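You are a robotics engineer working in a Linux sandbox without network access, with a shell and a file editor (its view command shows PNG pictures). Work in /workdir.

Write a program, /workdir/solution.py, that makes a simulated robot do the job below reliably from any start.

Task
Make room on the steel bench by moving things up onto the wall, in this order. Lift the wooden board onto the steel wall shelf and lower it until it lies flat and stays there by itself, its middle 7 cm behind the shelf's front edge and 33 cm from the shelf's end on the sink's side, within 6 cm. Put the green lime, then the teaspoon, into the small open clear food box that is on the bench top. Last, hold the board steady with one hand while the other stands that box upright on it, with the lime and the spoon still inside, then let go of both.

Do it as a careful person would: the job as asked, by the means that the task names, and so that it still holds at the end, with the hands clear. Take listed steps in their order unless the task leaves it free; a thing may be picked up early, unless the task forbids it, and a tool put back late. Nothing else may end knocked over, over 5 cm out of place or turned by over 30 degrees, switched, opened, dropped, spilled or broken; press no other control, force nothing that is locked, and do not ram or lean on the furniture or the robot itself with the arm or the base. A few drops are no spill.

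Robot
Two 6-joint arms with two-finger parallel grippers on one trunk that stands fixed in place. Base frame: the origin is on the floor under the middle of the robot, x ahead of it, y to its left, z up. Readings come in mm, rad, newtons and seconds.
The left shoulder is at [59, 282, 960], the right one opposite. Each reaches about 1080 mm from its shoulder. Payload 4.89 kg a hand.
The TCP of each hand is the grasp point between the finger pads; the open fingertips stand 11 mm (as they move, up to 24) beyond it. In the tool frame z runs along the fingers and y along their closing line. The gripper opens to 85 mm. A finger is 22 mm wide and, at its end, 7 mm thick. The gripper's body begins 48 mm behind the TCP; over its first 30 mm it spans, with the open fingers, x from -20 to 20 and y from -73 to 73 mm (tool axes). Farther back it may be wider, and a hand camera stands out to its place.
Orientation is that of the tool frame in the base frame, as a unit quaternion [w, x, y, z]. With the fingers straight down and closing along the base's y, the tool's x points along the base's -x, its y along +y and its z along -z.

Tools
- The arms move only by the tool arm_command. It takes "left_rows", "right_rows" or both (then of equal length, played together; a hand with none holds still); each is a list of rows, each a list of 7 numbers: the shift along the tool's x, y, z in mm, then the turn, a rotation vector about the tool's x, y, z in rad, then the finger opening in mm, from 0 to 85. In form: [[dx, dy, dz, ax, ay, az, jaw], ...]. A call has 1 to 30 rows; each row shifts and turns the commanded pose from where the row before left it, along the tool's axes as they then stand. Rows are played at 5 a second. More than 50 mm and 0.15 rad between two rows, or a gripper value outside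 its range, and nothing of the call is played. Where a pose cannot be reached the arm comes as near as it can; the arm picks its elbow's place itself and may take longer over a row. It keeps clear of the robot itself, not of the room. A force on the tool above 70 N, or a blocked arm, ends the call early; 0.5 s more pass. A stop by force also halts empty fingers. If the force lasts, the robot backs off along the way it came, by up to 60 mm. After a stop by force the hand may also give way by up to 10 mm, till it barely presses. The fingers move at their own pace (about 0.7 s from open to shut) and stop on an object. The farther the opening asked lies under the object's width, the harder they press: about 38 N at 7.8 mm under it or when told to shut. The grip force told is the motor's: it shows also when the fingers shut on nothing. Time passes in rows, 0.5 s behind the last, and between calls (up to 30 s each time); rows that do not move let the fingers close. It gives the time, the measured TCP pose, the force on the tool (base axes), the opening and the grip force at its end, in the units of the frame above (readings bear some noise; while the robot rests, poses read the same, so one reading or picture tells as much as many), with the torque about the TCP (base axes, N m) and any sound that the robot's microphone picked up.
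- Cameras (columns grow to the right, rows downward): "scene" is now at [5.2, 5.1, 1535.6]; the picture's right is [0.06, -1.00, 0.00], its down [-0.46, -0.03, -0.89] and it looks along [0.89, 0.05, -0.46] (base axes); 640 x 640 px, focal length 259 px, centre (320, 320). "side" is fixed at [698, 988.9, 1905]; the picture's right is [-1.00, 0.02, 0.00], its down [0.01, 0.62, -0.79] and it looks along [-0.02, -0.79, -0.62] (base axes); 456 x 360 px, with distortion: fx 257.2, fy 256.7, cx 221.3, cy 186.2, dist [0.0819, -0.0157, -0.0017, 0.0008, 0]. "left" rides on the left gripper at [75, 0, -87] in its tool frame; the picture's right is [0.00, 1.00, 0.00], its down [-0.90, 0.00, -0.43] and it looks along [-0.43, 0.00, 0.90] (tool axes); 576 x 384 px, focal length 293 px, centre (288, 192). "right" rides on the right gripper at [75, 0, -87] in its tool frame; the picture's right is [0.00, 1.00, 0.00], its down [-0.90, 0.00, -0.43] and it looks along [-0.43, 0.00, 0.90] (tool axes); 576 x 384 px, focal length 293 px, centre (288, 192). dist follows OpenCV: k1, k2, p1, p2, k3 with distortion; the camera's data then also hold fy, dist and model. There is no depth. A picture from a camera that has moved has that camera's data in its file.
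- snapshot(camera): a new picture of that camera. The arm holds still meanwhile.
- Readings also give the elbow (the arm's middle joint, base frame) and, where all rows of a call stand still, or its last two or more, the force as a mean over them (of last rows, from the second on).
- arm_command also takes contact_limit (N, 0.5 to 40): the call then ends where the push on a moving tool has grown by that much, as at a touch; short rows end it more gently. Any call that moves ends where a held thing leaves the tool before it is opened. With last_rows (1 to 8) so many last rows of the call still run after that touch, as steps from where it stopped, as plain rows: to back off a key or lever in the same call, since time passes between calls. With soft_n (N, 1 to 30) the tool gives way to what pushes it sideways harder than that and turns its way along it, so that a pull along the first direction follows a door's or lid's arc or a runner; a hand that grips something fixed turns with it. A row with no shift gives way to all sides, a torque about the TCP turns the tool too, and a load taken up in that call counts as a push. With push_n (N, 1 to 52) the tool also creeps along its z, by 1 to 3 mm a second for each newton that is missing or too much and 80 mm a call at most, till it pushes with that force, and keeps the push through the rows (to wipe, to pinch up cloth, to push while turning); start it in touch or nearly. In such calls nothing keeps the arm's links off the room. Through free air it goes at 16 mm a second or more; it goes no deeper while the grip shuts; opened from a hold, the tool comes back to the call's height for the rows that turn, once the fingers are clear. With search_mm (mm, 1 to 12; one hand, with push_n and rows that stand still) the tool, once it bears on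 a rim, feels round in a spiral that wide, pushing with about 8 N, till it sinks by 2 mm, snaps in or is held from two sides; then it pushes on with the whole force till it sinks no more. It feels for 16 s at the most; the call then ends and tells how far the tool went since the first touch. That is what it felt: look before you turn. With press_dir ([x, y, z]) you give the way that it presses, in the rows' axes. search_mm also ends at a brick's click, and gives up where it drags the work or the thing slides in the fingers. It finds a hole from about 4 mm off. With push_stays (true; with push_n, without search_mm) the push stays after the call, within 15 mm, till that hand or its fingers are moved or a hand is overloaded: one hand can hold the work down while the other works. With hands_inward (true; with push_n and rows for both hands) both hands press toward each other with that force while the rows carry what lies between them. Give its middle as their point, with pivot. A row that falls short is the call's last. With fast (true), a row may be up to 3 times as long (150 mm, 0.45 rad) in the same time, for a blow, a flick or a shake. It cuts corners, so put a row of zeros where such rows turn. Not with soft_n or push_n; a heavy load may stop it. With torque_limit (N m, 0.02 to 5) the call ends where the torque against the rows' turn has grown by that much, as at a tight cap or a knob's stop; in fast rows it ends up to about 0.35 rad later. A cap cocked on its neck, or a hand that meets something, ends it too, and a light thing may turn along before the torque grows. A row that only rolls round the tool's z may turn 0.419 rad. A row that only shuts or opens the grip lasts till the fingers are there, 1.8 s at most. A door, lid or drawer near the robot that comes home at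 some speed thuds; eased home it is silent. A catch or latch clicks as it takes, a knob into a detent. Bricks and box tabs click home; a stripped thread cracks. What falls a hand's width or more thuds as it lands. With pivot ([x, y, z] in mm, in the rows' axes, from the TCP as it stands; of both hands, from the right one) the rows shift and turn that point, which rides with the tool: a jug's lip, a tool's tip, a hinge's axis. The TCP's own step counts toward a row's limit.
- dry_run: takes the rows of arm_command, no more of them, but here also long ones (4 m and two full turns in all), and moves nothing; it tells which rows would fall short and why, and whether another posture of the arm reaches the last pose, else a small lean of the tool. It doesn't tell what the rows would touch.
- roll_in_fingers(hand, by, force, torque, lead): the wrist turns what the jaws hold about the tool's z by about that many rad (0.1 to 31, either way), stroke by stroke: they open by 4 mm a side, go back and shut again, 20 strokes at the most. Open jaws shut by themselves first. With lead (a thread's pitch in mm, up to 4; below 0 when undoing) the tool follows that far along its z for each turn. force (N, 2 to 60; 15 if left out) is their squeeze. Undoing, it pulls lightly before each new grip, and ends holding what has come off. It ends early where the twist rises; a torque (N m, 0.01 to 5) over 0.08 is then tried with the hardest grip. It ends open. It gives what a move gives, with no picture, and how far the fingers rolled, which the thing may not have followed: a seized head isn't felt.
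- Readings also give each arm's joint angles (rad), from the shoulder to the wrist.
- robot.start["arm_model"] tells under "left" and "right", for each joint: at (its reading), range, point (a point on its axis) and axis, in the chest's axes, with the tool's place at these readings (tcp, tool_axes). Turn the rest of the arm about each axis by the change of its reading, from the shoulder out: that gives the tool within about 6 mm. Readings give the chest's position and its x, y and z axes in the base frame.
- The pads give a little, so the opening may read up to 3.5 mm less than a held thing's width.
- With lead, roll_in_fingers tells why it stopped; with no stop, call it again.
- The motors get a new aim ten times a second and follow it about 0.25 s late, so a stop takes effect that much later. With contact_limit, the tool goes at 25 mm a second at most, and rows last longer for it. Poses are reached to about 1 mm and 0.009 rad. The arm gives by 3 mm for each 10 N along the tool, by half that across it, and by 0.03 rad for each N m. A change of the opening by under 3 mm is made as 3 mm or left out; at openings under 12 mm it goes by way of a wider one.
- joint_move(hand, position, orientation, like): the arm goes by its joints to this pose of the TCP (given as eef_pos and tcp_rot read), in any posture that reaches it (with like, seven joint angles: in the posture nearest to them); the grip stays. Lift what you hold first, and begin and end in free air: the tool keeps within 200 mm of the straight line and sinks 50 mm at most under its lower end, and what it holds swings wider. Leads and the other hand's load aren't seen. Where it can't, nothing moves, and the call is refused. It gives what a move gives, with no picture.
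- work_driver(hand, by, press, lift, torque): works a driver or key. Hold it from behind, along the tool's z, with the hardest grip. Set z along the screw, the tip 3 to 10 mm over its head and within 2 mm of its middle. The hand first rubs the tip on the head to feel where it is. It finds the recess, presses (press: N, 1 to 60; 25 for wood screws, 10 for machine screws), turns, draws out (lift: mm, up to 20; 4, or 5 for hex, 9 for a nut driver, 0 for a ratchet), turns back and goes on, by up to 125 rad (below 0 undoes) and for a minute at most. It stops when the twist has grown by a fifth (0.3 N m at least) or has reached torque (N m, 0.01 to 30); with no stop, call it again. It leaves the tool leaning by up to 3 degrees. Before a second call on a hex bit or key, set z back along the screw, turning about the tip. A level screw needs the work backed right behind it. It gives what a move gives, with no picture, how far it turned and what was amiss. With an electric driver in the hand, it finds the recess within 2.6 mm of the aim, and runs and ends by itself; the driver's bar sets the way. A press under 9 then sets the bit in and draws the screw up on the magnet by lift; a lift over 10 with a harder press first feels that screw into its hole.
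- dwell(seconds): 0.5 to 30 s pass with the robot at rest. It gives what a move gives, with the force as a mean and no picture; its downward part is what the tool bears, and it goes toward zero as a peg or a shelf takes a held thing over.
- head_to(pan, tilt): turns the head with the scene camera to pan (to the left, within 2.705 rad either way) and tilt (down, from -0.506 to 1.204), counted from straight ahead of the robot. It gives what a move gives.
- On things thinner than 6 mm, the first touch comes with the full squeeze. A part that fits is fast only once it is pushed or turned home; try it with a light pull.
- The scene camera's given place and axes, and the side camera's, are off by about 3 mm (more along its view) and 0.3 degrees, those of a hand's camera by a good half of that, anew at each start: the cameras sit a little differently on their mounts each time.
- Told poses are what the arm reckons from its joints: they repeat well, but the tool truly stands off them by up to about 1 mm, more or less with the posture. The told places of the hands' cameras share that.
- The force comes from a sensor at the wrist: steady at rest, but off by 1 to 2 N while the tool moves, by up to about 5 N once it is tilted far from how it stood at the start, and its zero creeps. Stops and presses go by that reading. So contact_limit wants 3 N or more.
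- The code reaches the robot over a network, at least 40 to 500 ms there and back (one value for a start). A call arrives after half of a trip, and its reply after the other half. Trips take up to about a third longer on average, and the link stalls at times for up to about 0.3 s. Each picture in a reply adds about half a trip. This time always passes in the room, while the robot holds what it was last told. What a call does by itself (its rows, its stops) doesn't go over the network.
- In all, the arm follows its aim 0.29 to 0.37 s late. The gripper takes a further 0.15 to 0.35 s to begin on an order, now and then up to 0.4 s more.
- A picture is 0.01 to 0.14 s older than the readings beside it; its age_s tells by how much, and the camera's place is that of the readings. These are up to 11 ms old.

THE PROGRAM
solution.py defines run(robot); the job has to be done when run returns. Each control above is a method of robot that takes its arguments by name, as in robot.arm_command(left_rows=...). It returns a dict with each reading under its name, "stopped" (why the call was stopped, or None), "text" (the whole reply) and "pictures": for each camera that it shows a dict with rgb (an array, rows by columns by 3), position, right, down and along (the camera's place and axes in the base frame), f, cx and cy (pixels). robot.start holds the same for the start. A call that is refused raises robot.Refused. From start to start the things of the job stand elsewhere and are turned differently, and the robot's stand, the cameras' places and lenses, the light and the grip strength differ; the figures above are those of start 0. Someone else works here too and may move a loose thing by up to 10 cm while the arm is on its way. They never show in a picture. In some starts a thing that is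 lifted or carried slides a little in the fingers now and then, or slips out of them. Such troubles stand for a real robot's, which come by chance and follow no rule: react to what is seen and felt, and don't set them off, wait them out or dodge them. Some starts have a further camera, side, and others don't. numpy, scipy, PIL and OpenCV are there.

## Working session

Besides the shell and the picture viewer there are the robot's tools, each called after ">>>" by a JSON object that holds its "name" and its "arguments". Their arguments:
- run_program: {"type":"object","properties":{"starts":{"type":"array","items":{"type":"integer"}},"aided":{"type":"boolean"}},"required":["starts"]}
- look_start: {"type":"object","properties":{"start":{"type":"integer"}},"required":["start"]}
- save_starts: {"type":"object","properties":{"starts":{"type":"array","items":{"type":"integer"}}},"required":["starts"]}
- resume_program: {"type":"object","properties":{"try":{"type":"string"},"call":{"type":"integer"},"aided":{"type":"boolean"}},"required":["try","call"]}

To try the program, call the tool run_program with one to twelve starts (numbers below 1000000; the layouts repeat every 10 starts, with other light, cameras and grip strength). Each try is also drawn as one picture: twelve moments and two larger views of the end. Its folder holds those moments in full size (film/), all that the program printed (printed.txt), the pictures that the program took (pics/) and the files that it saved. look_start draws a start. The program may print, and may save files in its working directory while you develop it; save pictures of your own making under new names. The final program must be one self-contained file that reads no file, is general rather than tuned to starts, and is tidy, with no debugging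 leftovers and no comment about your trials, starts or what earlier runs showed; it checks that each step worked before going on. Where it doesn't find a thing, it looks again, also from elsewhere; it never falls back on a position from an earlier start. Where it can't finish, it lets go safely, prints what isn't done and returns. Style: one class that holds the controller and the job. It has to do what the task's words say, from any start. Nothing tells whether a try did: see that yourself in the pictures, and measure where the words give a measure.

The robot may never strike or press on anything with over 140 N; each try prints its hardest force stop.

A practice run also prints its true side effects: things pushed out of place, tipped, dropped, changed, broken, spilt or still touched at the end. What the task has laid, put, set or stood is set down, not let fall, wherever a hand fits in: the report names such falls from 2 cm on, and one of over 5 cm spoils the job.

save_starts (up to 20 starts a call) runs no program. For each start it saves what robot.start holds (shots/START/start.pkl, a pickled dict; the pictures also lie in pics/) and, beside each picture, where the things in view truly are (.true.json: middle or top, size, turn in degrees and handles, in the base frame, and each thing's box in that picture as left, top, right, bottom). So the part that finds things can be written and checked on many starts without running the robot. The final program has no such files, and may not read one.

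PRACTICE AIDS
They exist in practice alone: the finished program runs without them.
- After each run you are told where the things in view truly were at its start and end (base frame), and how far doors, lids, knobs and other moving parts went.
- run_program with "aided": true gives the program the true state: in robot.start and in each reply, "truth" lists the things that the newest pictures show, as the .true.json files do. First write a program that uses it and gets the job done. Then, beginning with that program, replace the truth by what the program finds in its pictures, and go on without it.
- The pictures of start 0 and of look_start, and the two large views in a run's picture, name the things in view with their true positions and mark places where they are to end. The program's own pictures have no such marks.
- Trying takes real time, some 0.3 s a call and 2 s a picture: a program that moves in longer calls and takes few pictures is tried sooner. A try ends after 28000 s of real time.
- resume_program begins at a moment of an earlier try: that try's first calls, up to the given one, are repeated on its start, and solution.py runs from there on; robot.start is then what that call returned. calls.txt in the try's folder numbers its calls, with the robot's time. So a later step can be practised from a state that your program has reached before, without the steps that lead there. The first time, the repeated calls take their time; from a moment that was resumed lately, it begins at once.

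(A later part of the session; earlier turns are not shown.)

View /workdir/dev/m0.png

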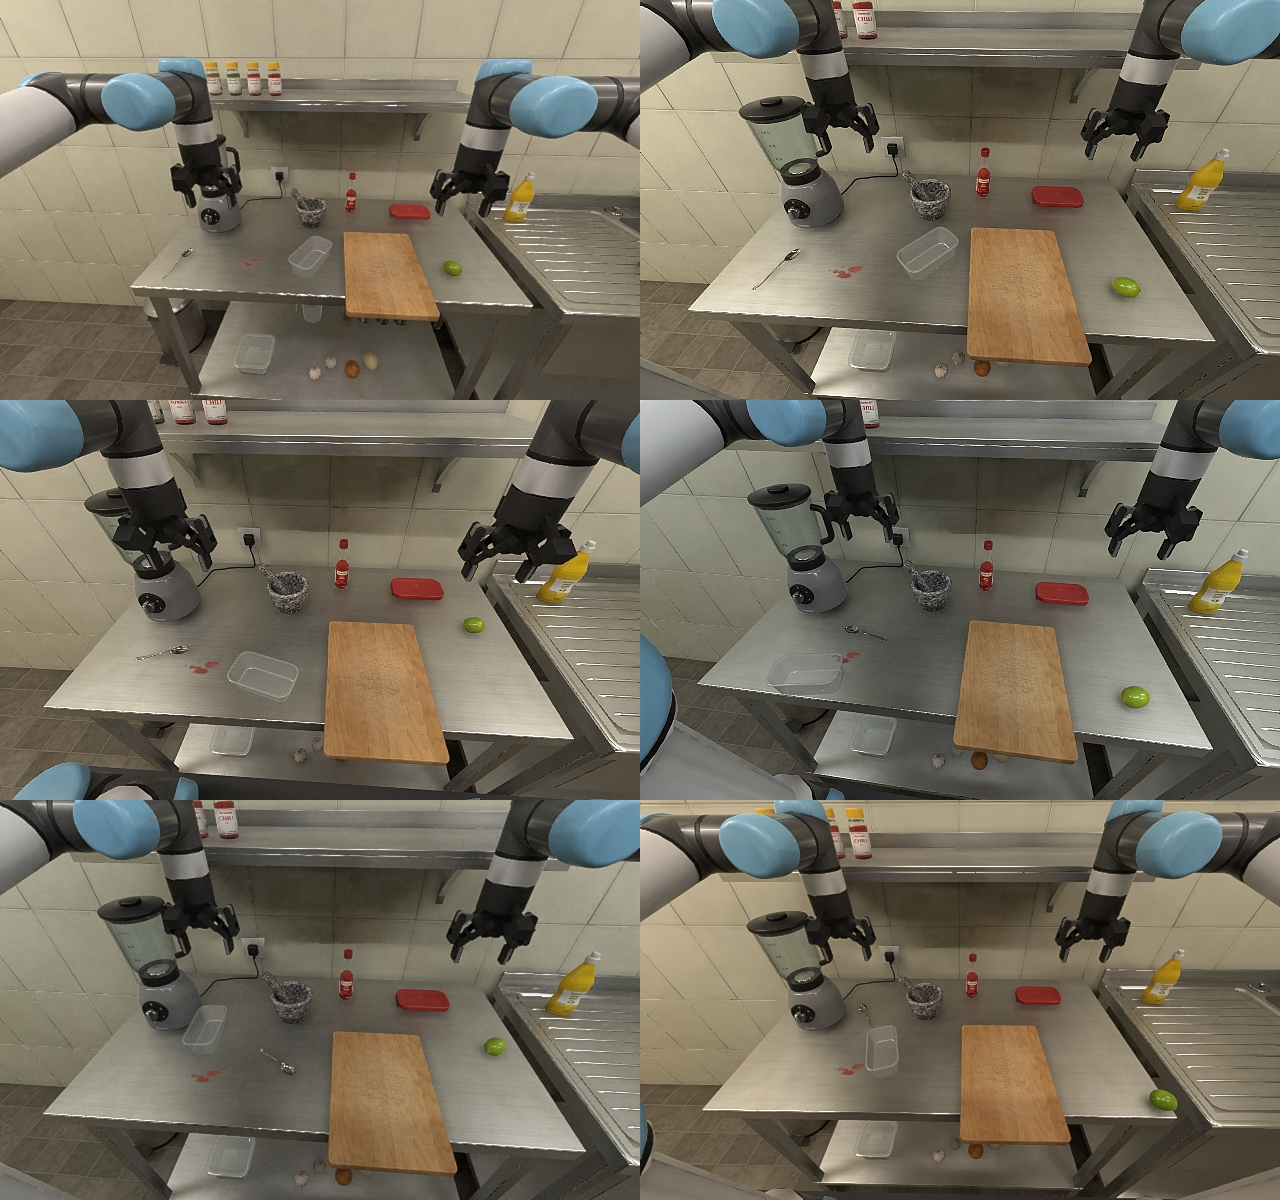

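View /workdir/dev/m1.png

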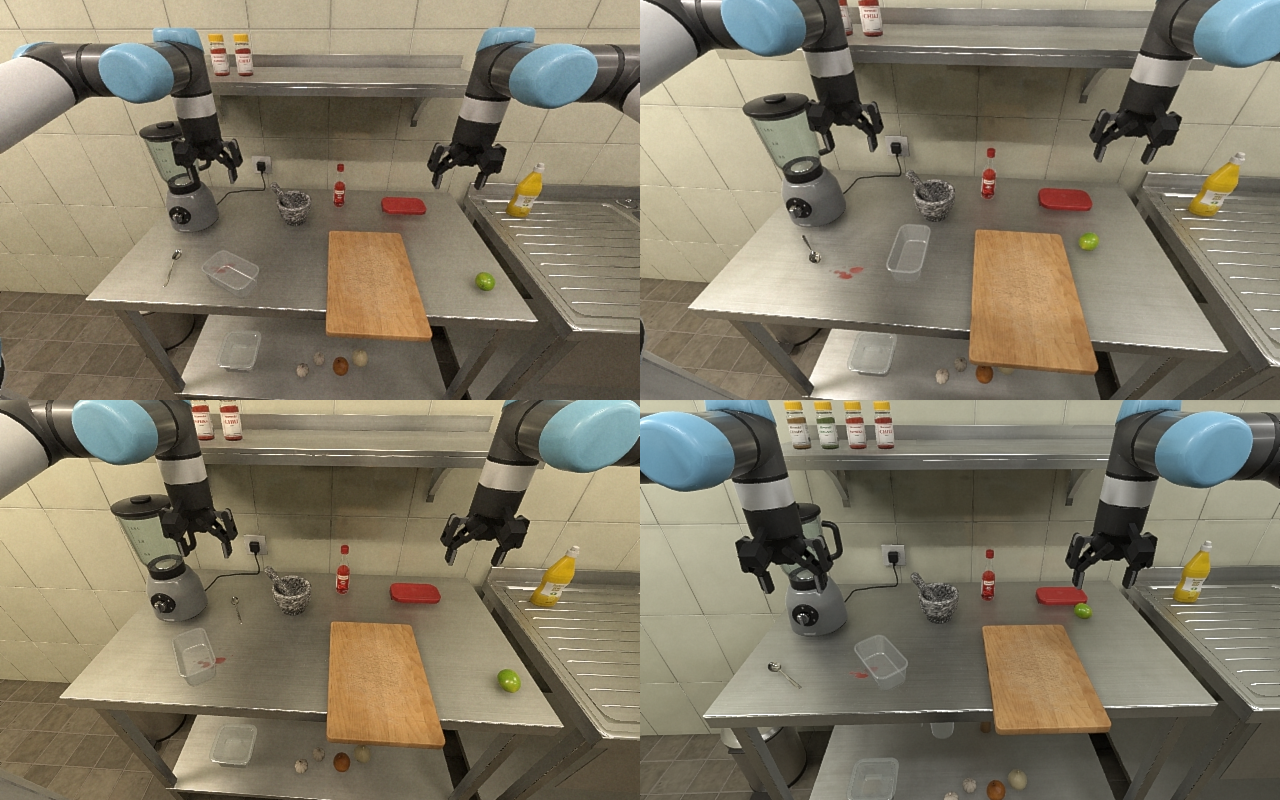

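```bash
cd /workdir; python3 -c "
import pickle, numpy as np, cv2
from PIL import Image
ims=[pickle.load(open(f'shots/{s}/start.pkl','rb'))['pictures']['side'] for s in range(20)]
for s,p in enumerate(ims): print(s,p['position'],p['along'],p['rgb'].shape)
o=[cv2.resize(ims[s]['rgb'],(608,480),interpolation=cv2.INTER_CUBIC) for s in (2,12,1,3)]
Image.fromarray(np.vstack([np.hstack(o[0:2]),np.hstack(o[2:4])])).save('dev/m0.png')
"
```

```text
0 [ 698.   988.9 1905. ] [-0.0164 -0.7872 -0.6165] (360, 456, 3)
1 [  32.5 -592.7 2041.6] [ 0.4808  0.4862 -0.7297] (360, 456, 3)
2 [  90.4  656.6 2132.4] [ 0.3728 -0.5053 -0.7782] (360, 456, 3)
3 [ 101.5  667.3 2166.9] [ 0.3913 -0.4602 -0.7969] (360, 456, 3)
4 [ 617.1  667.6 2197.7] [-0.0472 -0.5324 -0.8452] (360, 456, 3)
5 [  61.   770.4 2016.3] [ 0.4688 -0.6184 -0.6307] (360, 456, 3)
6 [  61.7 -563.6 2029.1] [ 0.5196  0.4552 -0.723 ] (360, 456, 3)
7 [ -421.7 -1184.6  2233.8] [ 0.551   0.6311 -0.546 ] (360, 456, 3)
8 [  86.9  716.4 2030.2] [ 0.4772 -0.5439 -0.6903] (360, 456, 3)
9 [ 844.8 -830.5 2061.3] [-0.0483  0.6476 -0.7604] (360, 456, 3)
10 [ 992.5  888.  2013.1] [-0.2418 -0.6989 -0.6731] (360, 456, 3)
11 [ -12.8 -999.1 2134.6] [ 0.4122  0.648  -0.6405] (360, 456, 3)
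12 [ 670.3 -797.3 1941.4] [-0.1039  0.7067 -0.6998] (360, 456, 3)
13 [ -416.1 -1186.3  2241. ] [ 0.5422  0.626  -0.5605] (360, 456, 3)
14 [  54.9 -608.6 2048.9] [ 0.5079  0.4779 -0.7167] (360, 456, 3)
15 [ 163.9 -654.7 2152. ] [ 0.3516  0.4395 -0.8266] (360, 456, 3)
16 [ 868.  -535.6 2193.3] [-0.2073  0.4337 -0.8769] (360, 456, 3)
17 [   4.4  562.3 2108.3] [ 0.5214 -0.3918 -0.758 ] (360, 456, 3)
18 [ 362.7  679.3 2181.8] [ 0.1838 -0.5527 -0.8128] (360, 456, 3)
19 [ 746.5 -990.3 1850.6] [ 0.0761  0.8174 -0.571 ] (360, 456, 3)
```

View /workdir/dev/m0.png

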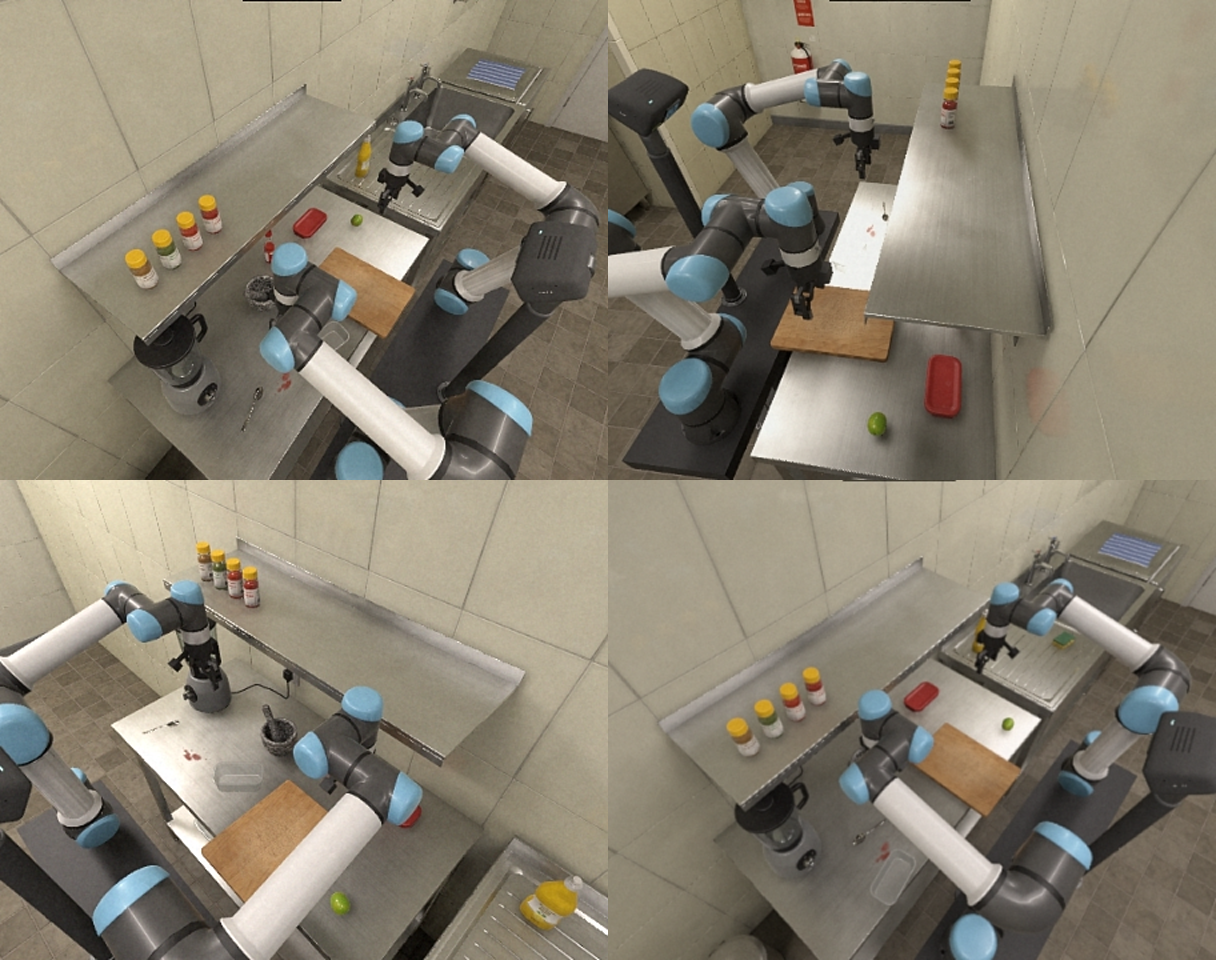

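```bash
cd /workdir; cat > dev/kin.py <<'EOF'
import numpy as np
from scipy.spatial.transform import Rotation as Rot
def rx(a): c,s=np.cos(a),np.sin(a); return np.array([[1,0,0],[0,c,-s],[0,s,c]])
def ry(a): c,s=np.cos(a),np.sin(a); return np.array([[c,0,s],[0,1,0],[-s,0,c]])
def rz(a): c,s=np.cos(a),np.sin(a); return np.array([[c,-s,0],[s,c,0],[0,0,1]])
R0=np.diag([-1.,1,-1]); BASE=np.array([60.,-420,960]); M=np.diag([1.,-1,1])
LO=np.array([-2.967,-1.658,0.035,-1.152,-2.967,-3.054]); HI=np.array([2.967,1.955,2.862,4.765,2.967,3.054])
def fk(hand,q):
    A=rz(q[0]); ph=q[1]+q[2]-q[3]
    e=np.array([425*np.sin(q[1]),0,425*np.cos(q[1])]); w=e+np.array([392*np.sin(q[1]+q[2]),0,392*np.cos(q[1]+q[2])])
    B=A@ry(ph); R=B@rx(np.pi/2-q[4])@rz(-q[5])@R0
    W=BASE+A@(w+[0,134,0])+100*B[:,0]
    p=W+242*R[:,2]
    return (M@p,M@R@M) if hand=='left' else (p,R)
def ik(hand,p,R,flip):
    if hand=='left': p,R=M@p,M@R@M
    W=p-242*R[:,2]-BASE; r=np.hypot(W[0],W[1])
    if r<136: return None
    q1=np.arctan2(W[1],W[0])-np.arcsin(134/r)
    E=rz(-q1)@R@R0
    s=-1 if flip else 1
    ca=s*np.hypot(E[0,2],E[2,2]); a=np.arctan2(-E[1,2],ca)
    ph=np.arctan2(s*E[0,2],s*E[2,2]); q6=-np.arctan2(s*E[1,0],s*E[1,1])
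    q5=(np.pi/2-a+np.pi)%(2*np.pi)-np.pi
    w=rz(-q1)@W-100*np.array([np.cos(ph),0,-np.sin(ph)])
    c=(w[0]**2+w[2]**2-425**2-392**2)/(2*425*392)
    if abs(c)>1: return None
    q3=np.arccos(c); q2=np.arctan2(w[0],w[2])-np.arctan2(392*np.sin(q3),425+392*c)
    q4=(q2+q3-ph-LO[3]+0.18)%(2*np.pi)+LO[3]-0.18
    return np.array([q1,q2,q3,q4,q5,q6])
def project(cam,P):
    P=np.atleast_2d(P)-cam['position']; z=P@cam['along']; x=P@cam['right']/z; y=P@cam['down']/z
    if 'dist' in cam:
        k1,k2,p1,p2,k3=cam['dist']; r2=x*x+y*y; d=1+k1*r2+k2*r2**2+k3*r2**3
        x,y=x*d+2*p1*x*y+p2*(r2+2*x*x),y*d+p1*(r2+2*y*y)+2*p2*x*y
    return np.c_[cam['cx']+cam['f']*x,cam['cy']+cam.get('fy',cam['f'])*y]
def ray(cam,u,v):
    import cv2
    if 'dist' in cam:
        K=np.array([[cam['f'],0,cam['cx']],[0,cam['fy'],cam['cy']],[0,0,1]])
        x,y=cv2.undistortPoints(np.array([[[u,v]]],float),K,np.array(cam['dist']))[0,0]
    else: x,y=(u-cam['cx'])/cam['f'],(v-cam['cy'])/cam['f']
    d=cam['along']+x*cam['right']+y*cam['down']; return d/np.linalg.norm(d)
def tri(obs):
    A=np.zeros((3,3));b=np.zeros(3)
    for cam,u,v in obs:
        d=ray(cam,u,v);P=np.eye(3)-np.outer(d,d);A+=P;b+=P@cam['position']
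    return np.linalg.solve(A,b)
def onz(cam,u,v,z):
    d=ray(cam,u,v); return cam['position']+d*(z-cam['position'][2])/d[2]
EOF
python3 -c "
import sys; sys.path.insert(0,'dev')
from kin import *
import pickle, cv2
from PIL import Image
for s in (0,2):
  d=pickle.load(open(f'shots/{s}/start.pkl','rb'))
  for h in ('left','right'):
    q=np.delete(d[h+'_joint angles'],2); p,R=fk(h,q); print(p.round(1),d[h+'_eef_pos'],ik(h,p,R,False).round(3),ik(h,p,R,True).round(3), fk(h,ik(h,p,R,True))[0].round(1))
o=[]
for s in (0,9,7,19):
    c=pickle.load(open(f'shots/{s}/start.pkl','rb'))['pictures']['side']
    im=cv2.resize(c['rgb'],None,fx=1.5,fy=1.5,interpolation=cv2.INTER_CUBIC)
    def L(a,b,col):
        P=project(c,np.linspace(a,b,20))*1.5
        cv2.polylines(im,[P.astype(np.int32)],False,col,1)
    C=[[200,-560,797],[200,560,797],[-160,560,797],[-160,-560,797]]
    for i in range(4): L(C[i],C[(i+1)%4],(255,0,0))
    L([-60,0,797],[-60,0,1535],(0,255,0)); L([5,-100,1535],[5,100,1535],(255,255,0))
    o.append(im)
Image.fromarray(np.vstack([np.hstack(o[0:2]),np.hstack(o[2:4])])).save('dev/m0.png')
"
```

```text
[ 512.9  282.  1229.5] [513.1, 282.3, 1229.7] [ 0.009 -0.066  1.412  1.346  1.571  0.009] [ 0.009  0.447  0.791  4.379 -1.571 -3.133] [ 512.9  282.  1229.5]
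[ 512.9 -282.  1229.5] [513.0, -281.8, 1229.7] [ 0.009 -0.066  1.412  1.346  1.571  0.009] [ 0.009  0.447  0.791  4.379 -1.571 -3.133] [ 512.9 -282.  1229.5]
[ 383.1  282.2 1230.2] [383.3, 282.1, 1229.9] [ 0.012 -0.361  1.635  1.274  1.571  0.012] [ 0.012  0.102  1.239  4.482 -1.571 -3.13 ] [ 383.1  282.2 1230.2]
[ 383.6 -282.2 1229.2] [383.7, -281.7, 1229.5] [ 0.012 -0.36   1.637  1.276  1.571  0.012] [ 0.012  0.103  1.241  4.484 -1.571 -3.13 ] [ 383.6 -282.2 1229.2]
```

View /workdir/dev/m0.png

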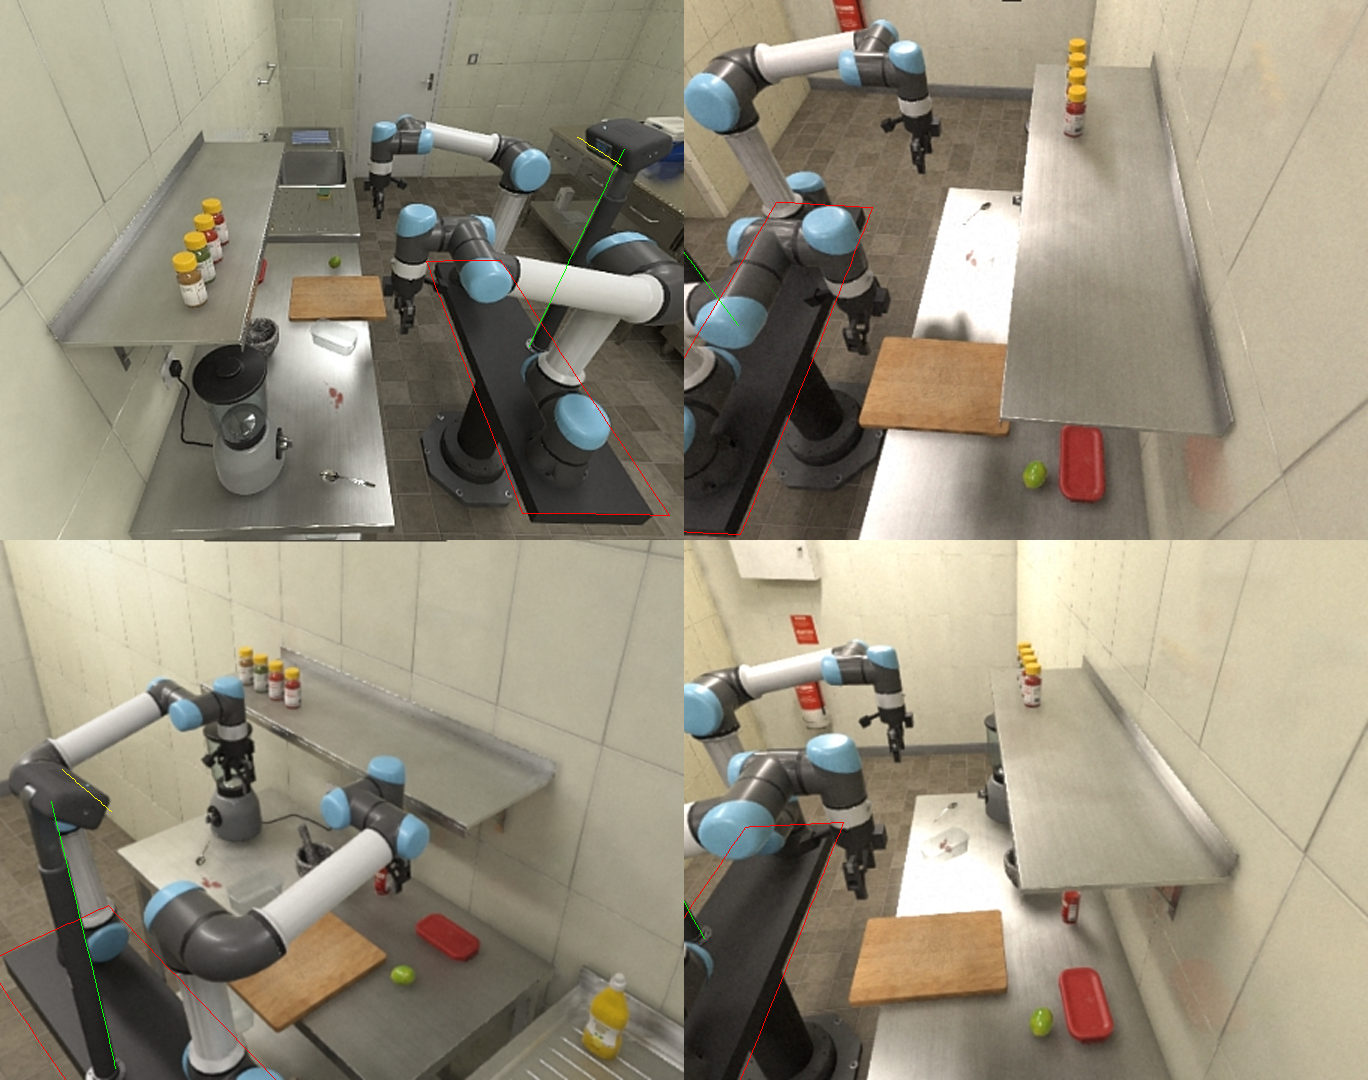

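```bash
cd /workdir; cat > dev/h.py <<'EOF'
import sys; sys.path.insert(0,'/workdir/dev')
from kin import *
def qR(q): return Rot.from_quat([q[1],q[2],q[3],q[0]]).as_matrix()
def Rq(R): x,y,z,w=Rot.from_matrix(R).as_quat(); return [float(w),float(x),float(y),float(z)]
def frame(z,y):
    z=np.array(z,float);z/=np.linalg.norm(z);y=np.array(y,float);y-=z*(y@z);y/=np.linalg.norm(y);return np.c_[np.cross(y,z),y,z]
class H:
    def __init__(s,robot):
        s.r=robot; s.last=robot.start; s.cmd={h:s.meas(h) for h in('left','right')}; s.jaw={'left':85,'right':85}
    def meas(s,h): return np.array(s.last[h+'_eef_pos']),qR(s.last[h+'_tcp_rot'])
    def rep(s,h,tag):
        L=s.last;p,R=s.meas(h);pc,Rc=s.cmd[h]
        print(tag,'t',L['clock'],'stop',L['stopped'],'p',p,'dp',(p-pc).round(1),'dR',Rot.from_matrix(R@Rc.T).as_rotvec().round(3),'F',L[h+'_wrist_force'],'M',L[h+'_moment'],'w',L[h+'_gripper_width'],L[h+'_grasp_force'])
    def truth(s,n):
        for t in s.last.get('truth',[]):
            if t['name']==n: return t
    def rows(s,h,p,R,jaw,step,n=None):
        p0,R0_=s.cmd[h]; rv=Rot.from_matrix(R0_.T@R).as_rotvec()
        n=n or max(1,int(np.ceil(max(np.linalg.norm(p-p0)/step,np.linalg.norm(rv)/(step/350)))))
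        out=[]
        for i in range(n):
            Ri=R0_@Rot.from_rotvec(rv*i/n).as_matrix()
            out.append([float(v) for v in (*(Ri.T@(p-p0)/n),*(rv/n),jaw)])
        return out
    def go(s,h,p=None,R=None,jaw=None,step=40,hold=0,**kw):
        p=s.cmd[h][0] if p is None else np.array(p,float); R=s.cmd[h][1] if R is None else R
        if jaw is not None: s.jaw[h]=jaw
        rows=s.rows(h,p,R,s.jaw[h],step)+[[0,0,0,0,0,0,s.jaw[h]]]*hold
        for i in range(0,len(rows),30):
            s.last=s.r.arm_command(**{h+'_rows':rows[i:i+30]},**kw)
            if s.last['stopped']: break
        s.cmd[h]=s.meas(h) if s.last['stopped'] else (p,R)
    def jm(s,h,p,R,flip):
        q=ik(h,np.array(p,float),R,flip); print('like',q.round(2))
        s.last=s.r.joint_move(hand=h,position=[float(v) for v in p],orientation=Rq(R),like=[float(v) for v in np.insert(q,2,0)])
        s.cmd[h]=(np.array(p,float),R); print(s.last[h+'_joint angles'])
    def snap(s,c):
        s.last=s.r.snapshot(camera=c); return s.last['pictures'][c]
EOF
cat > solution.py <<'EOF'
import sys; sys.path.insert(0,'/workdir/dev')
from h import *
def run(robot):
    g=H(robot); h='right'
    b=g.truth('wooden board'); c=np.array(b['centre']); e=c-[180,0,0]
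    R=frame([1,0,0],[0,0,1])
    g.jm(h,e+[-60,0,200],R,True); g.rep(h,'jm'); print(g.last['text']); print(list(g.last), list(g.last['pictures']))
    g.go(h,e+[-60,0,0],jaw=50); g.rep(h,'pre'); print(g.last['text']); print(list(g.last['pictures']))
    g.snap('right')
    for depth in (38,20):
        g.go(h,e+[depth,0,0],step=20); g.rep(h,'in')
        g.go(h,jaw=0,hold=4); g.rep(h,'shut')
        for dz in (10,20,40,70):
            g.go(h,e+[depth,0,dz],step=8,hold=3); g.rep(h,f'up{dz}')
            g.snap('side'); print('    ',g.truth('wooden board'))
        g.snap('right')
        for i in range(2):
            g.go(h,hold=3); g.rep(h,'still')
        g.last=robot.dwell(seconds=10); g.rep(h,'dwell'); g.snap('side'); print('    ',g.truth('wooden board'))
        g.go(h,e+[depth,0,0],step=8,hold=3); g.rep(h,'down')
        g.go(h,jaw=50,hold=4); g.rep(h,'open')
    g.go(h,e+[-60,0,0]); g.rep(h,'out')
    print(robot.dry_run(right_rows=[[0,0,-400,0,0,0,50]])['text'])
EOF
```

```text
(no output)
```

>>> {"name": "run_program", "arguments": {"starts": [0], "aided": true}}

```text
start 0: the program ran to its end; ended at 74 s after 39 calls; force stops 0; side effects: none; picture: runs/002_start0/film.png
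truly, at the start (base frame, mm): wooden board middle [660.0, -167.0, 911.0], turned 180.0 degrees; wall shelf top top [996.0, 20.0, 1410.0], turned -90.0 degrees; lime middle [663.0, -390.0, 923.0], turned -137.0 degrees; food box middle [675.0, 69.0, 930.0], turned -30.0 degrees; teaspoon middle [651.0, 523.0, 907.0], turned -11.0 degrees; board top [660.0, -167.0, 922.0], turned 180.0 degrees; blender speed dial middle [805.0, 470.0, 985.0], turned to 0.0 degrees (shut 0.0, open 120.0); blender lid middle [898.0, 470.0, 1262.0], turned -90.0 degrees; blender jug middle [898.0, 445.0, 1153.0], turned -90.0 degrees
truly, at the end (base frame, mm): wooden board middle [662.0, -168.0, 911.0], turned 180.0 degrees; wall shelf top top [996.0, 20.0, 1410.0], turned -90.0 degrees; lime middle [663.0, -390.0, 923.0], turned -137.0 degrees; food box middle [675.0, 69.0, 930.0], turned -30.0 degrees; teaspoon middle [651.0, 523.0, 907.0], turned -11.0 degrees; board top [662.0, -168.0, 922.0], turned 180.0 degrees; blender speed dial middle [805.0, 470.0, 985.0], turned to 0.0 degrees (shut 0.0, open 120.0); blender lid middle [898.0, 470.0, 1262.0], turned -90.0 degrees; blender jug middle [898.0, 445.0, 1153.0], turned -90.0 degrees
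truly, parts that move: blender speed dial turns from 0 (shut) to 120 (open) degrees: 0 at the start, 0 to 0 on the way, 0 at the end
49.7 0.0
shut t 43.8 stop None p [ 499.6 -166.7  910.9] dp [-0.4  0.3 -0.1] dR [0. 0. 0.] F [1.3, -2.0, 0.0] M [-0.17, -0.24, 0.27] w 22.1 37.9
up10 t 45.6 stop None p [ 499.9 -167.1  918.9] dp [-0.1 -0.1 -2.1] dR [0.    0.014 0.002] F [2.1, -1.7, -9.2] M [-0.08, 0.51, 0.31] w 22.1 38.2
     {'name': 'wooden board', 'centre': [662.0, -168.0, 915.0], 'size': [360.0, 250.0, 22.0], 'yaw': 180.0, 'tilt': 1, 'foot_top_z': [900.0, 931.0]}
up20 t 47.5 stop None p [ 499.6 -167.3  929.6] dp [-0.4 -0.3 -1.4] dR [0.001 0.025 0.001] F [0.7, -2.1, -12.2] M [-0.08, 1.56, 0.3] w 22.8 37.7
     {'name': 'wooden board', 'centre': [661.0, -168.0, 921.0], 'size': [360.0, 250.0, 22.0], 'yaw': 180.0, 'tilt': 3, 'foot_top_z': [900.0, 942.0]}
up40 t 50.5 stop None p [ 499.5 -166.9  950.1] dp [-0.5  0.1 -0.9] dR [ 0.002  0.006 -0.   ] F [1.6, -2.7, -12.5] M [-0.11, 1.71, 0.34] w 26.4 36.3
     {'name': 'wooden board', 'centre': [662.0, -168.0, 932.0], 'size': [360.0, 250.0, 22.0], 'yaw': 180.0, 'tilt': 7, 'foot_top_z': [900.0, 964.0]}
up70 t 52.9 stop None p [ 499.7 -166.8  980.6] dp [-0.3  0.2 -0.4] dR [ 0.001 -0.001  0.001] F [0.1, -2.5, -12.1] M [0.07, 1.57, 0.43] w 29.3 37.7
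     {'name': 'wooden board', 'centre': [660.0, -168.0, 948.0], 'size': [360.0, 250.0, 22.0], 'yaw': 180.0, 'tilt': 12, 'foot_top_z': [900.0, 996.0]}
still t 54.6 stop None p [ 499.9 -166.9  980.8] dp [-0.1  0.1 -0.2] dR [ 0.001 -0.001  0.001] F [0.3, -2.5, -12.0] M [0.0, 1.58, 0.44] w 29.3 37.5
still t 56.1 stop None p [ 499.9 -166.9  980.8] dp [-0.1  0.1 -0.2] dR [ 0.001 -0.001  0.001] F [0.6, -2.4, -11.9] M [-0.06, 1.62, 0.4] w 29.3 37.6
dwell t 66.7 stop None p [ 500.  -166.9  980.7] dp [ 0.   0.1 -0.3] dR [ 0.001 -0.001  0.001] F [0.8, -2.2, -12.2] M [-0.07, 1.56, 0.38] w 29.5 37.7
     {'name': 'wooden board', 'centre': [661.0, -168.0, 948.0], 'size': [360.0, 250.0, 22.0], 'yaw': 180.0, 'tilt': 12, 'foot_top_z': [900.0, 996.0]}
down t 70.0 stop None p [ 500.  -166.9  912.2] dp [0.  0.1 1.2] dR [-0.    -0.006 -0.002] F [0.2, -1.9, -7.9] M [-0.05, 0.35, 0.32] w 22.1 37.2
open t 73.3 stop None p [ 500.1 -167.1  911.1] dp [ 0.1 -0.1  0.1] dR [ 0.     0.002 -0.002] F [1.1, -1.9, -0.1] M [-0.02, 0.03, 0.27] w 49.7 0.1
out t 74.4 stop None p [ 420.1 -167.3  911. ] dp [ 0.1 -0.3  0. ] dR [0. 0. 0.] F [1.8, -2.3, -0.2] M [0.01, 0.0, 0.32] w 49.7 0.2
right hand would fall short: row 1 (row 1: the arm would meet the robot's body; short by 247.0 mm and 0.0 rad; another posture of the arm reaches the last pose)
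```

```bash
cd /workdir; ls runs/002_start0 runs/002_start0/pics | head -40; head -c 5000 runs/002_start0/printed.txt | cut -c1-260 | grep -v '^left_\|^chest'
```

```text
runs/002_start0:
calls.txt
film
film.png
pics
printed.txt
solution.py

runs/002_start0/pics:
000_left.json
000_left.png
000_right.json
000_right.png
000_scene.json
000_scene.png
000_side.json
000_side.png
004_right.json
004_right.png
009_side.json
009_side.png
011_side.json
011_side.png
014_side.json
014_side.png
016_side.json
016_side.png
017_right.json
017_right.png
023_side.json
023_side.png
030_side.json
030_side.png
033_side.json
033_side.png
035_side.json
035_side.png
038_side.json
038_side.png
039_right.json
like [ 0.63 -0.27  2.26  0.42 -2.2  -1.57]
[0.634, -0.271, 0.0, 2.257, 0.415, -2.204, -1.571]
jm t 5.2 stop None p [ 420.2 -167.2 1110.5] dp [ 0.2 -0.2 -0.5] dR [-0.002  0.002  0.   ] F [1.8, -2.2, 0.4] M [-0.02, 0.07, 0.32] w 85.2 0.1
clock: 5.2
right_eef_pos: [420.2, -167.2, 1110.5]
right_tcp_rot: [0.5, 0.5, 0.501, 0.499]
right_wrist_force: [1.8, -2.2, 0.4]
right_moment: [-0.02, 0.07, 0.32]
right_gripper_width: 85.2
right_grasp_force: 0.1
right_joint angles: [0.634, -0.271, 0.0, 2.257, 0.415, -2.204, -1.571]
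right_elbow: [-34.9, -481.0, 1370.1]
head pan, tilt: [0.056, 0.48]
['stopped', 'text', 'clock', 'left_eef_pos', 'left_tcp_rot', 'left_wrist_force', 'left_moment', 'left_gripper_width', 'left_grasp_force', 'left_joint angles', 'left_elbow', 'right_eef_pos', 'right_tcp_rot', 'right_wrist_force', 'right_moment', 'right_gripper_w
pre t 6.9 stop None p [ 419.6 -167.3  911.4] dp [-0.4 -0.3  0.4] dR [0. 0. 0.] F [1.9, -1.7, 0.4] M [-0.02, 0.07, 0.26] w 50.4 0.1
clock: 6.9
right_eef_pos: [419.6, -167.3, 911.4]
right_tcp_rot: [0.5, 0.5, 0.5, 0.5]
right_wrist_force: [1.9, -1.7, 0.4]
right_moment: [-0.02, 0.07, 0.26]
right_gripper_width: 50.4
right_grasp_force: 0.1
right_joint angles: [0.635, 0.229, 0.0, 2.525, 1.183, -2.208, -1.573]
right_elbow: [133.0, -356.9, 1374.2]
right joints allow a turn about the tool's z of: [4.538, -1.396]
head pan, tilt: [0.056, 0.48]
[]
in t 8.8 stop None p [ 518.2 -167.4  910.9] dp [ 0.2 -0.4 -0.1] dR [-0.002 -0.    -0.002] F [1.1, -2.3, -0.1] M [-0.03, 0.01, 0.32] w 50.4 0.1
shut t 11.3 stop None p [ 518.1 -167.4  910.9] dp [ 0.1 -0.4 -0.1] dR [ 0.     0.002 -0.002] F [0.1, -2.3, 0.6] M [-0.05, 0.02, 0.29] w 22.1 38.2
up10 t 13.2 stop None p [ 518.1 -167.7  918.8] dp [ 0.1 -0.7 -2.2] dR [0.    0.024 0.   ] F [2.6, -2.3, -9.8] M [0.03, 0.72, 0.37] w 22.1 37.6
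     {'name': 'wooden board', 'centre': [660.0, -168.0, 915.0], 'size': [360.0, 250.0, 22.0], 'yaw': -180.0, 'tilt': 1, 'foot_top_z': [900.0, 931.0]}
up20 t 15.0 stop None p [ 517.5 -167.5  927.9] dp [-0.5 -0.5 -3.1] dR [-0.     0.05  -0.002] F [1.4, -2.0, -13.1] M [0.06, 1.6, 0.32] w 22.1 38.0
     {'name': 'wooden board', 'centre': [660.0, -168.0, 921.0], 'size': [360.0, 250.0, 22.0], 'yaw': -180.0, 'tilt': 3, 'foot_top_z': [900.0, 941.0]}
up40 t 18.0 stop None p [ 517.9 -167.4  950.4] dp [-0.1 -0.4 -0.6] dR [ 0.004  0.002 -0.006] F [1.1, -2.3, -14.2] M [0.01, 2.04, 0.31] w 22.1 37.2
     {'name': 'wooden board', 'centre': [660.0, -168.0, 950.0], 'size': [360.0, 250.0, 22.0], 'yaw': 180.0, 'tilt': 0, 'foot_top_z': [938.0, 962.0]}
up70 t 20.2 stop None p [ 518.2 -167.6  980.7] dp [ 0.2 -0.6 -0.3] dR [ 0.004 -0.002 -0.006] F [1.5, -2.1, -13.8] M [-0.01, 1.92, 0.29] w 22.1 38.0
     {'name': 'wooden board', 'centre': [661.0, -168.0, 980.0], 'size': [360.0, 250.0, 22.0], 'yaw': 180.0, 'tilt': 0, 'foot_top_z': [968.0, 992.0]}
still t 22.0 stop None p [ 518.2 -167.6  980.7] dp [ 0.2 -0.6 -0.3] dR [ 0.004 -0.002 -0.006] F [1.5, -2.1, -14.1] M [-0.01, 1.88, 0.29] w 22.1 37.4
still t 23.5 stop None p [ 518.2 -167.6  980.7] dp [ 0.2 -0.6 -0.3] dR [ 0.004 -0.002 -0.006] F [1.4, -2.3, -14.0] M [0.0, 1.89, 0.31] w 22.1 38.0
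dwell t 34.1 stop None p [ 518.2 -167.6  980.7] dp [ 0.2 -0.6 -0.3] dR [ 0.004 -0.002 -0.006] F [1.6, -2.1, -14.2] M [-0.01, 1.86, 0.31] w 22.1 37.6
     {'name': 'wooden board', 'centre': [661.0, -168.0, 980.0], 'size': [360.0, 250.0, 22.0], 'yaw': 180.0, 'tilt': 0, 'foot_top_z': [968.0, 992.0]}
down t 37.3 stop None p [ 518.4 -167.2  910.8] dp [ 0.4 -0.2 -0.2] dR [ 0.002 -0.004 -0.006] F [0.5, -2.8, -8.5] M [0.13, 1.77, 0.41] w 22.1 38.5
open t 40.6 stop None p [ 518.1 -167.2  911.3] dp [ 0.1 -0.2  0.3] dR [ 0.002 -0.002  0.   ] F [1.4, -2.2, 0.1] M [-0.02, 0.04, 0.33] w 49.7 0.1
in t 41.5 stop None p [ 499.7 -166.8  911.3] dp [-0.3  0.2  0.3] dR [ 0.002 -0.002  0.   ] F [2.2, -2.2, 0.0] M [-0.01, 0.01, 0.32] w 49.7 0.0
shut t 43.8 stop None p [ 499.6 -166.7  910.9] dp [-0.4  0.3 -0.1] dR [0. 0. 0.] F [1.3, -2.0, 0.0] M [-0.17, -0.24, 0.27] w 22.1 37.9
up10 t 45.6 stop None p [ 499.9 -167.1  918.9] dp [-0.1 
```

View /workdir/runs/002_start0/film.png

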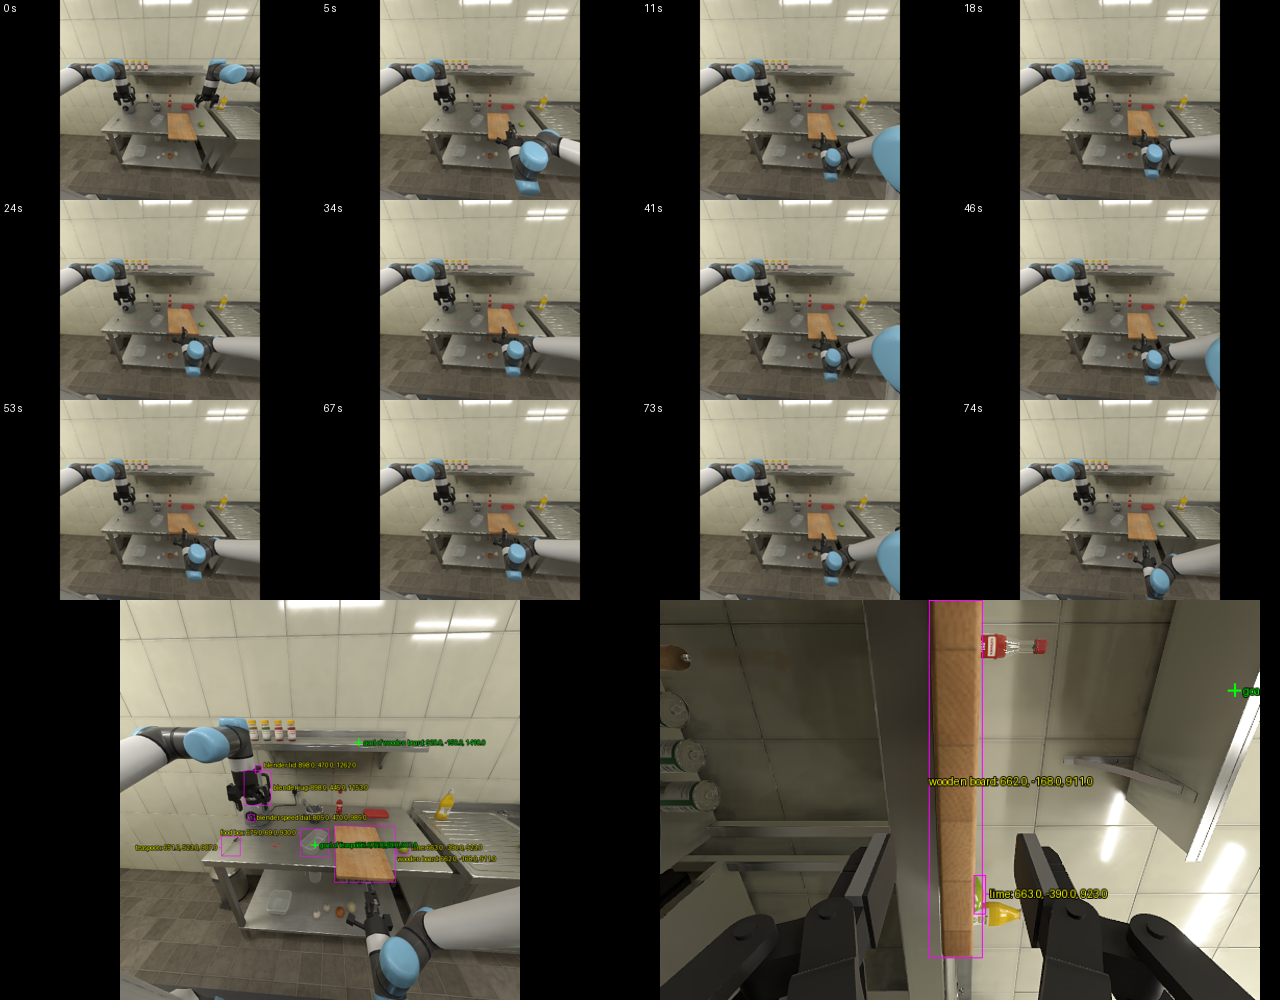

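```bash
cd /workdir; cat >> dev/h.py <<'EOF'
import builtins
_LOG=[]
def log(*a):
    _LOG.append(' '.join(str(x) for x in a)); open('log.txt','w').write('\n'.join(_LOG)+'\n')
print=log
EOF
cat > solution.py <<'EOF'
import sys; sys.path.insert(0,'/workdir/dev')
from h import *
def run(robot):
    g=H(robot); h='right'
    first=True
    for yaw,depth in ((0,43),(0.35,39),(0.55,35),(0,34)):
        g.snap('scene')
        b=g.truth('wooden board'); c=np.array(b['centre']); by=np.radians(b['yaw']%180 if b['yaw']%180<90 else b['yaw']%180-180)
        print('board',c,by)
        d=np.array([np.cos(yaw+by),np.sin(yaw+by),0]); e=c-d*180/np.cos(yaw)
        R=frame(d,[0,0,1])
        if first: g.jm(h,e-60*d+[0,0,200],R,True); first=False
        g.go(h,e-50*d,R,jaw=50)
        g.snap('scene'); print('   board',g.truth('wooden board')['centre'],g.truth('wooden board')['yaw'])
        g.go(h,e+depth*d,step=20); g.rep(h,'in')
        g.go(h,jaw=0,hold=4)
        g.go(h,e+depth*d+[0,0,50],step=8,hold=3); g.rep(h,f'up y{yaw} d{depth}')
        g.go(h,e+depth*d+[-60,0,110],step=25,hold=3); g.rep(h,f'up2')
        g.snap('scene'); b=g.truth('wooden board'); print('    ',b['centre'],b['yaw'],b['tilt'])
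        g.go(h,e+depth*d+[0,0,50],step=25,hold=3)
        g.go(h,e+depth*d+[0,0,-1],step=8,hold=3); g.rep(h,'down')
        g.go(h,jaw=50,hold=4)
        g.go(h,e-50*d)
EOF
```

```text
(no output)
```

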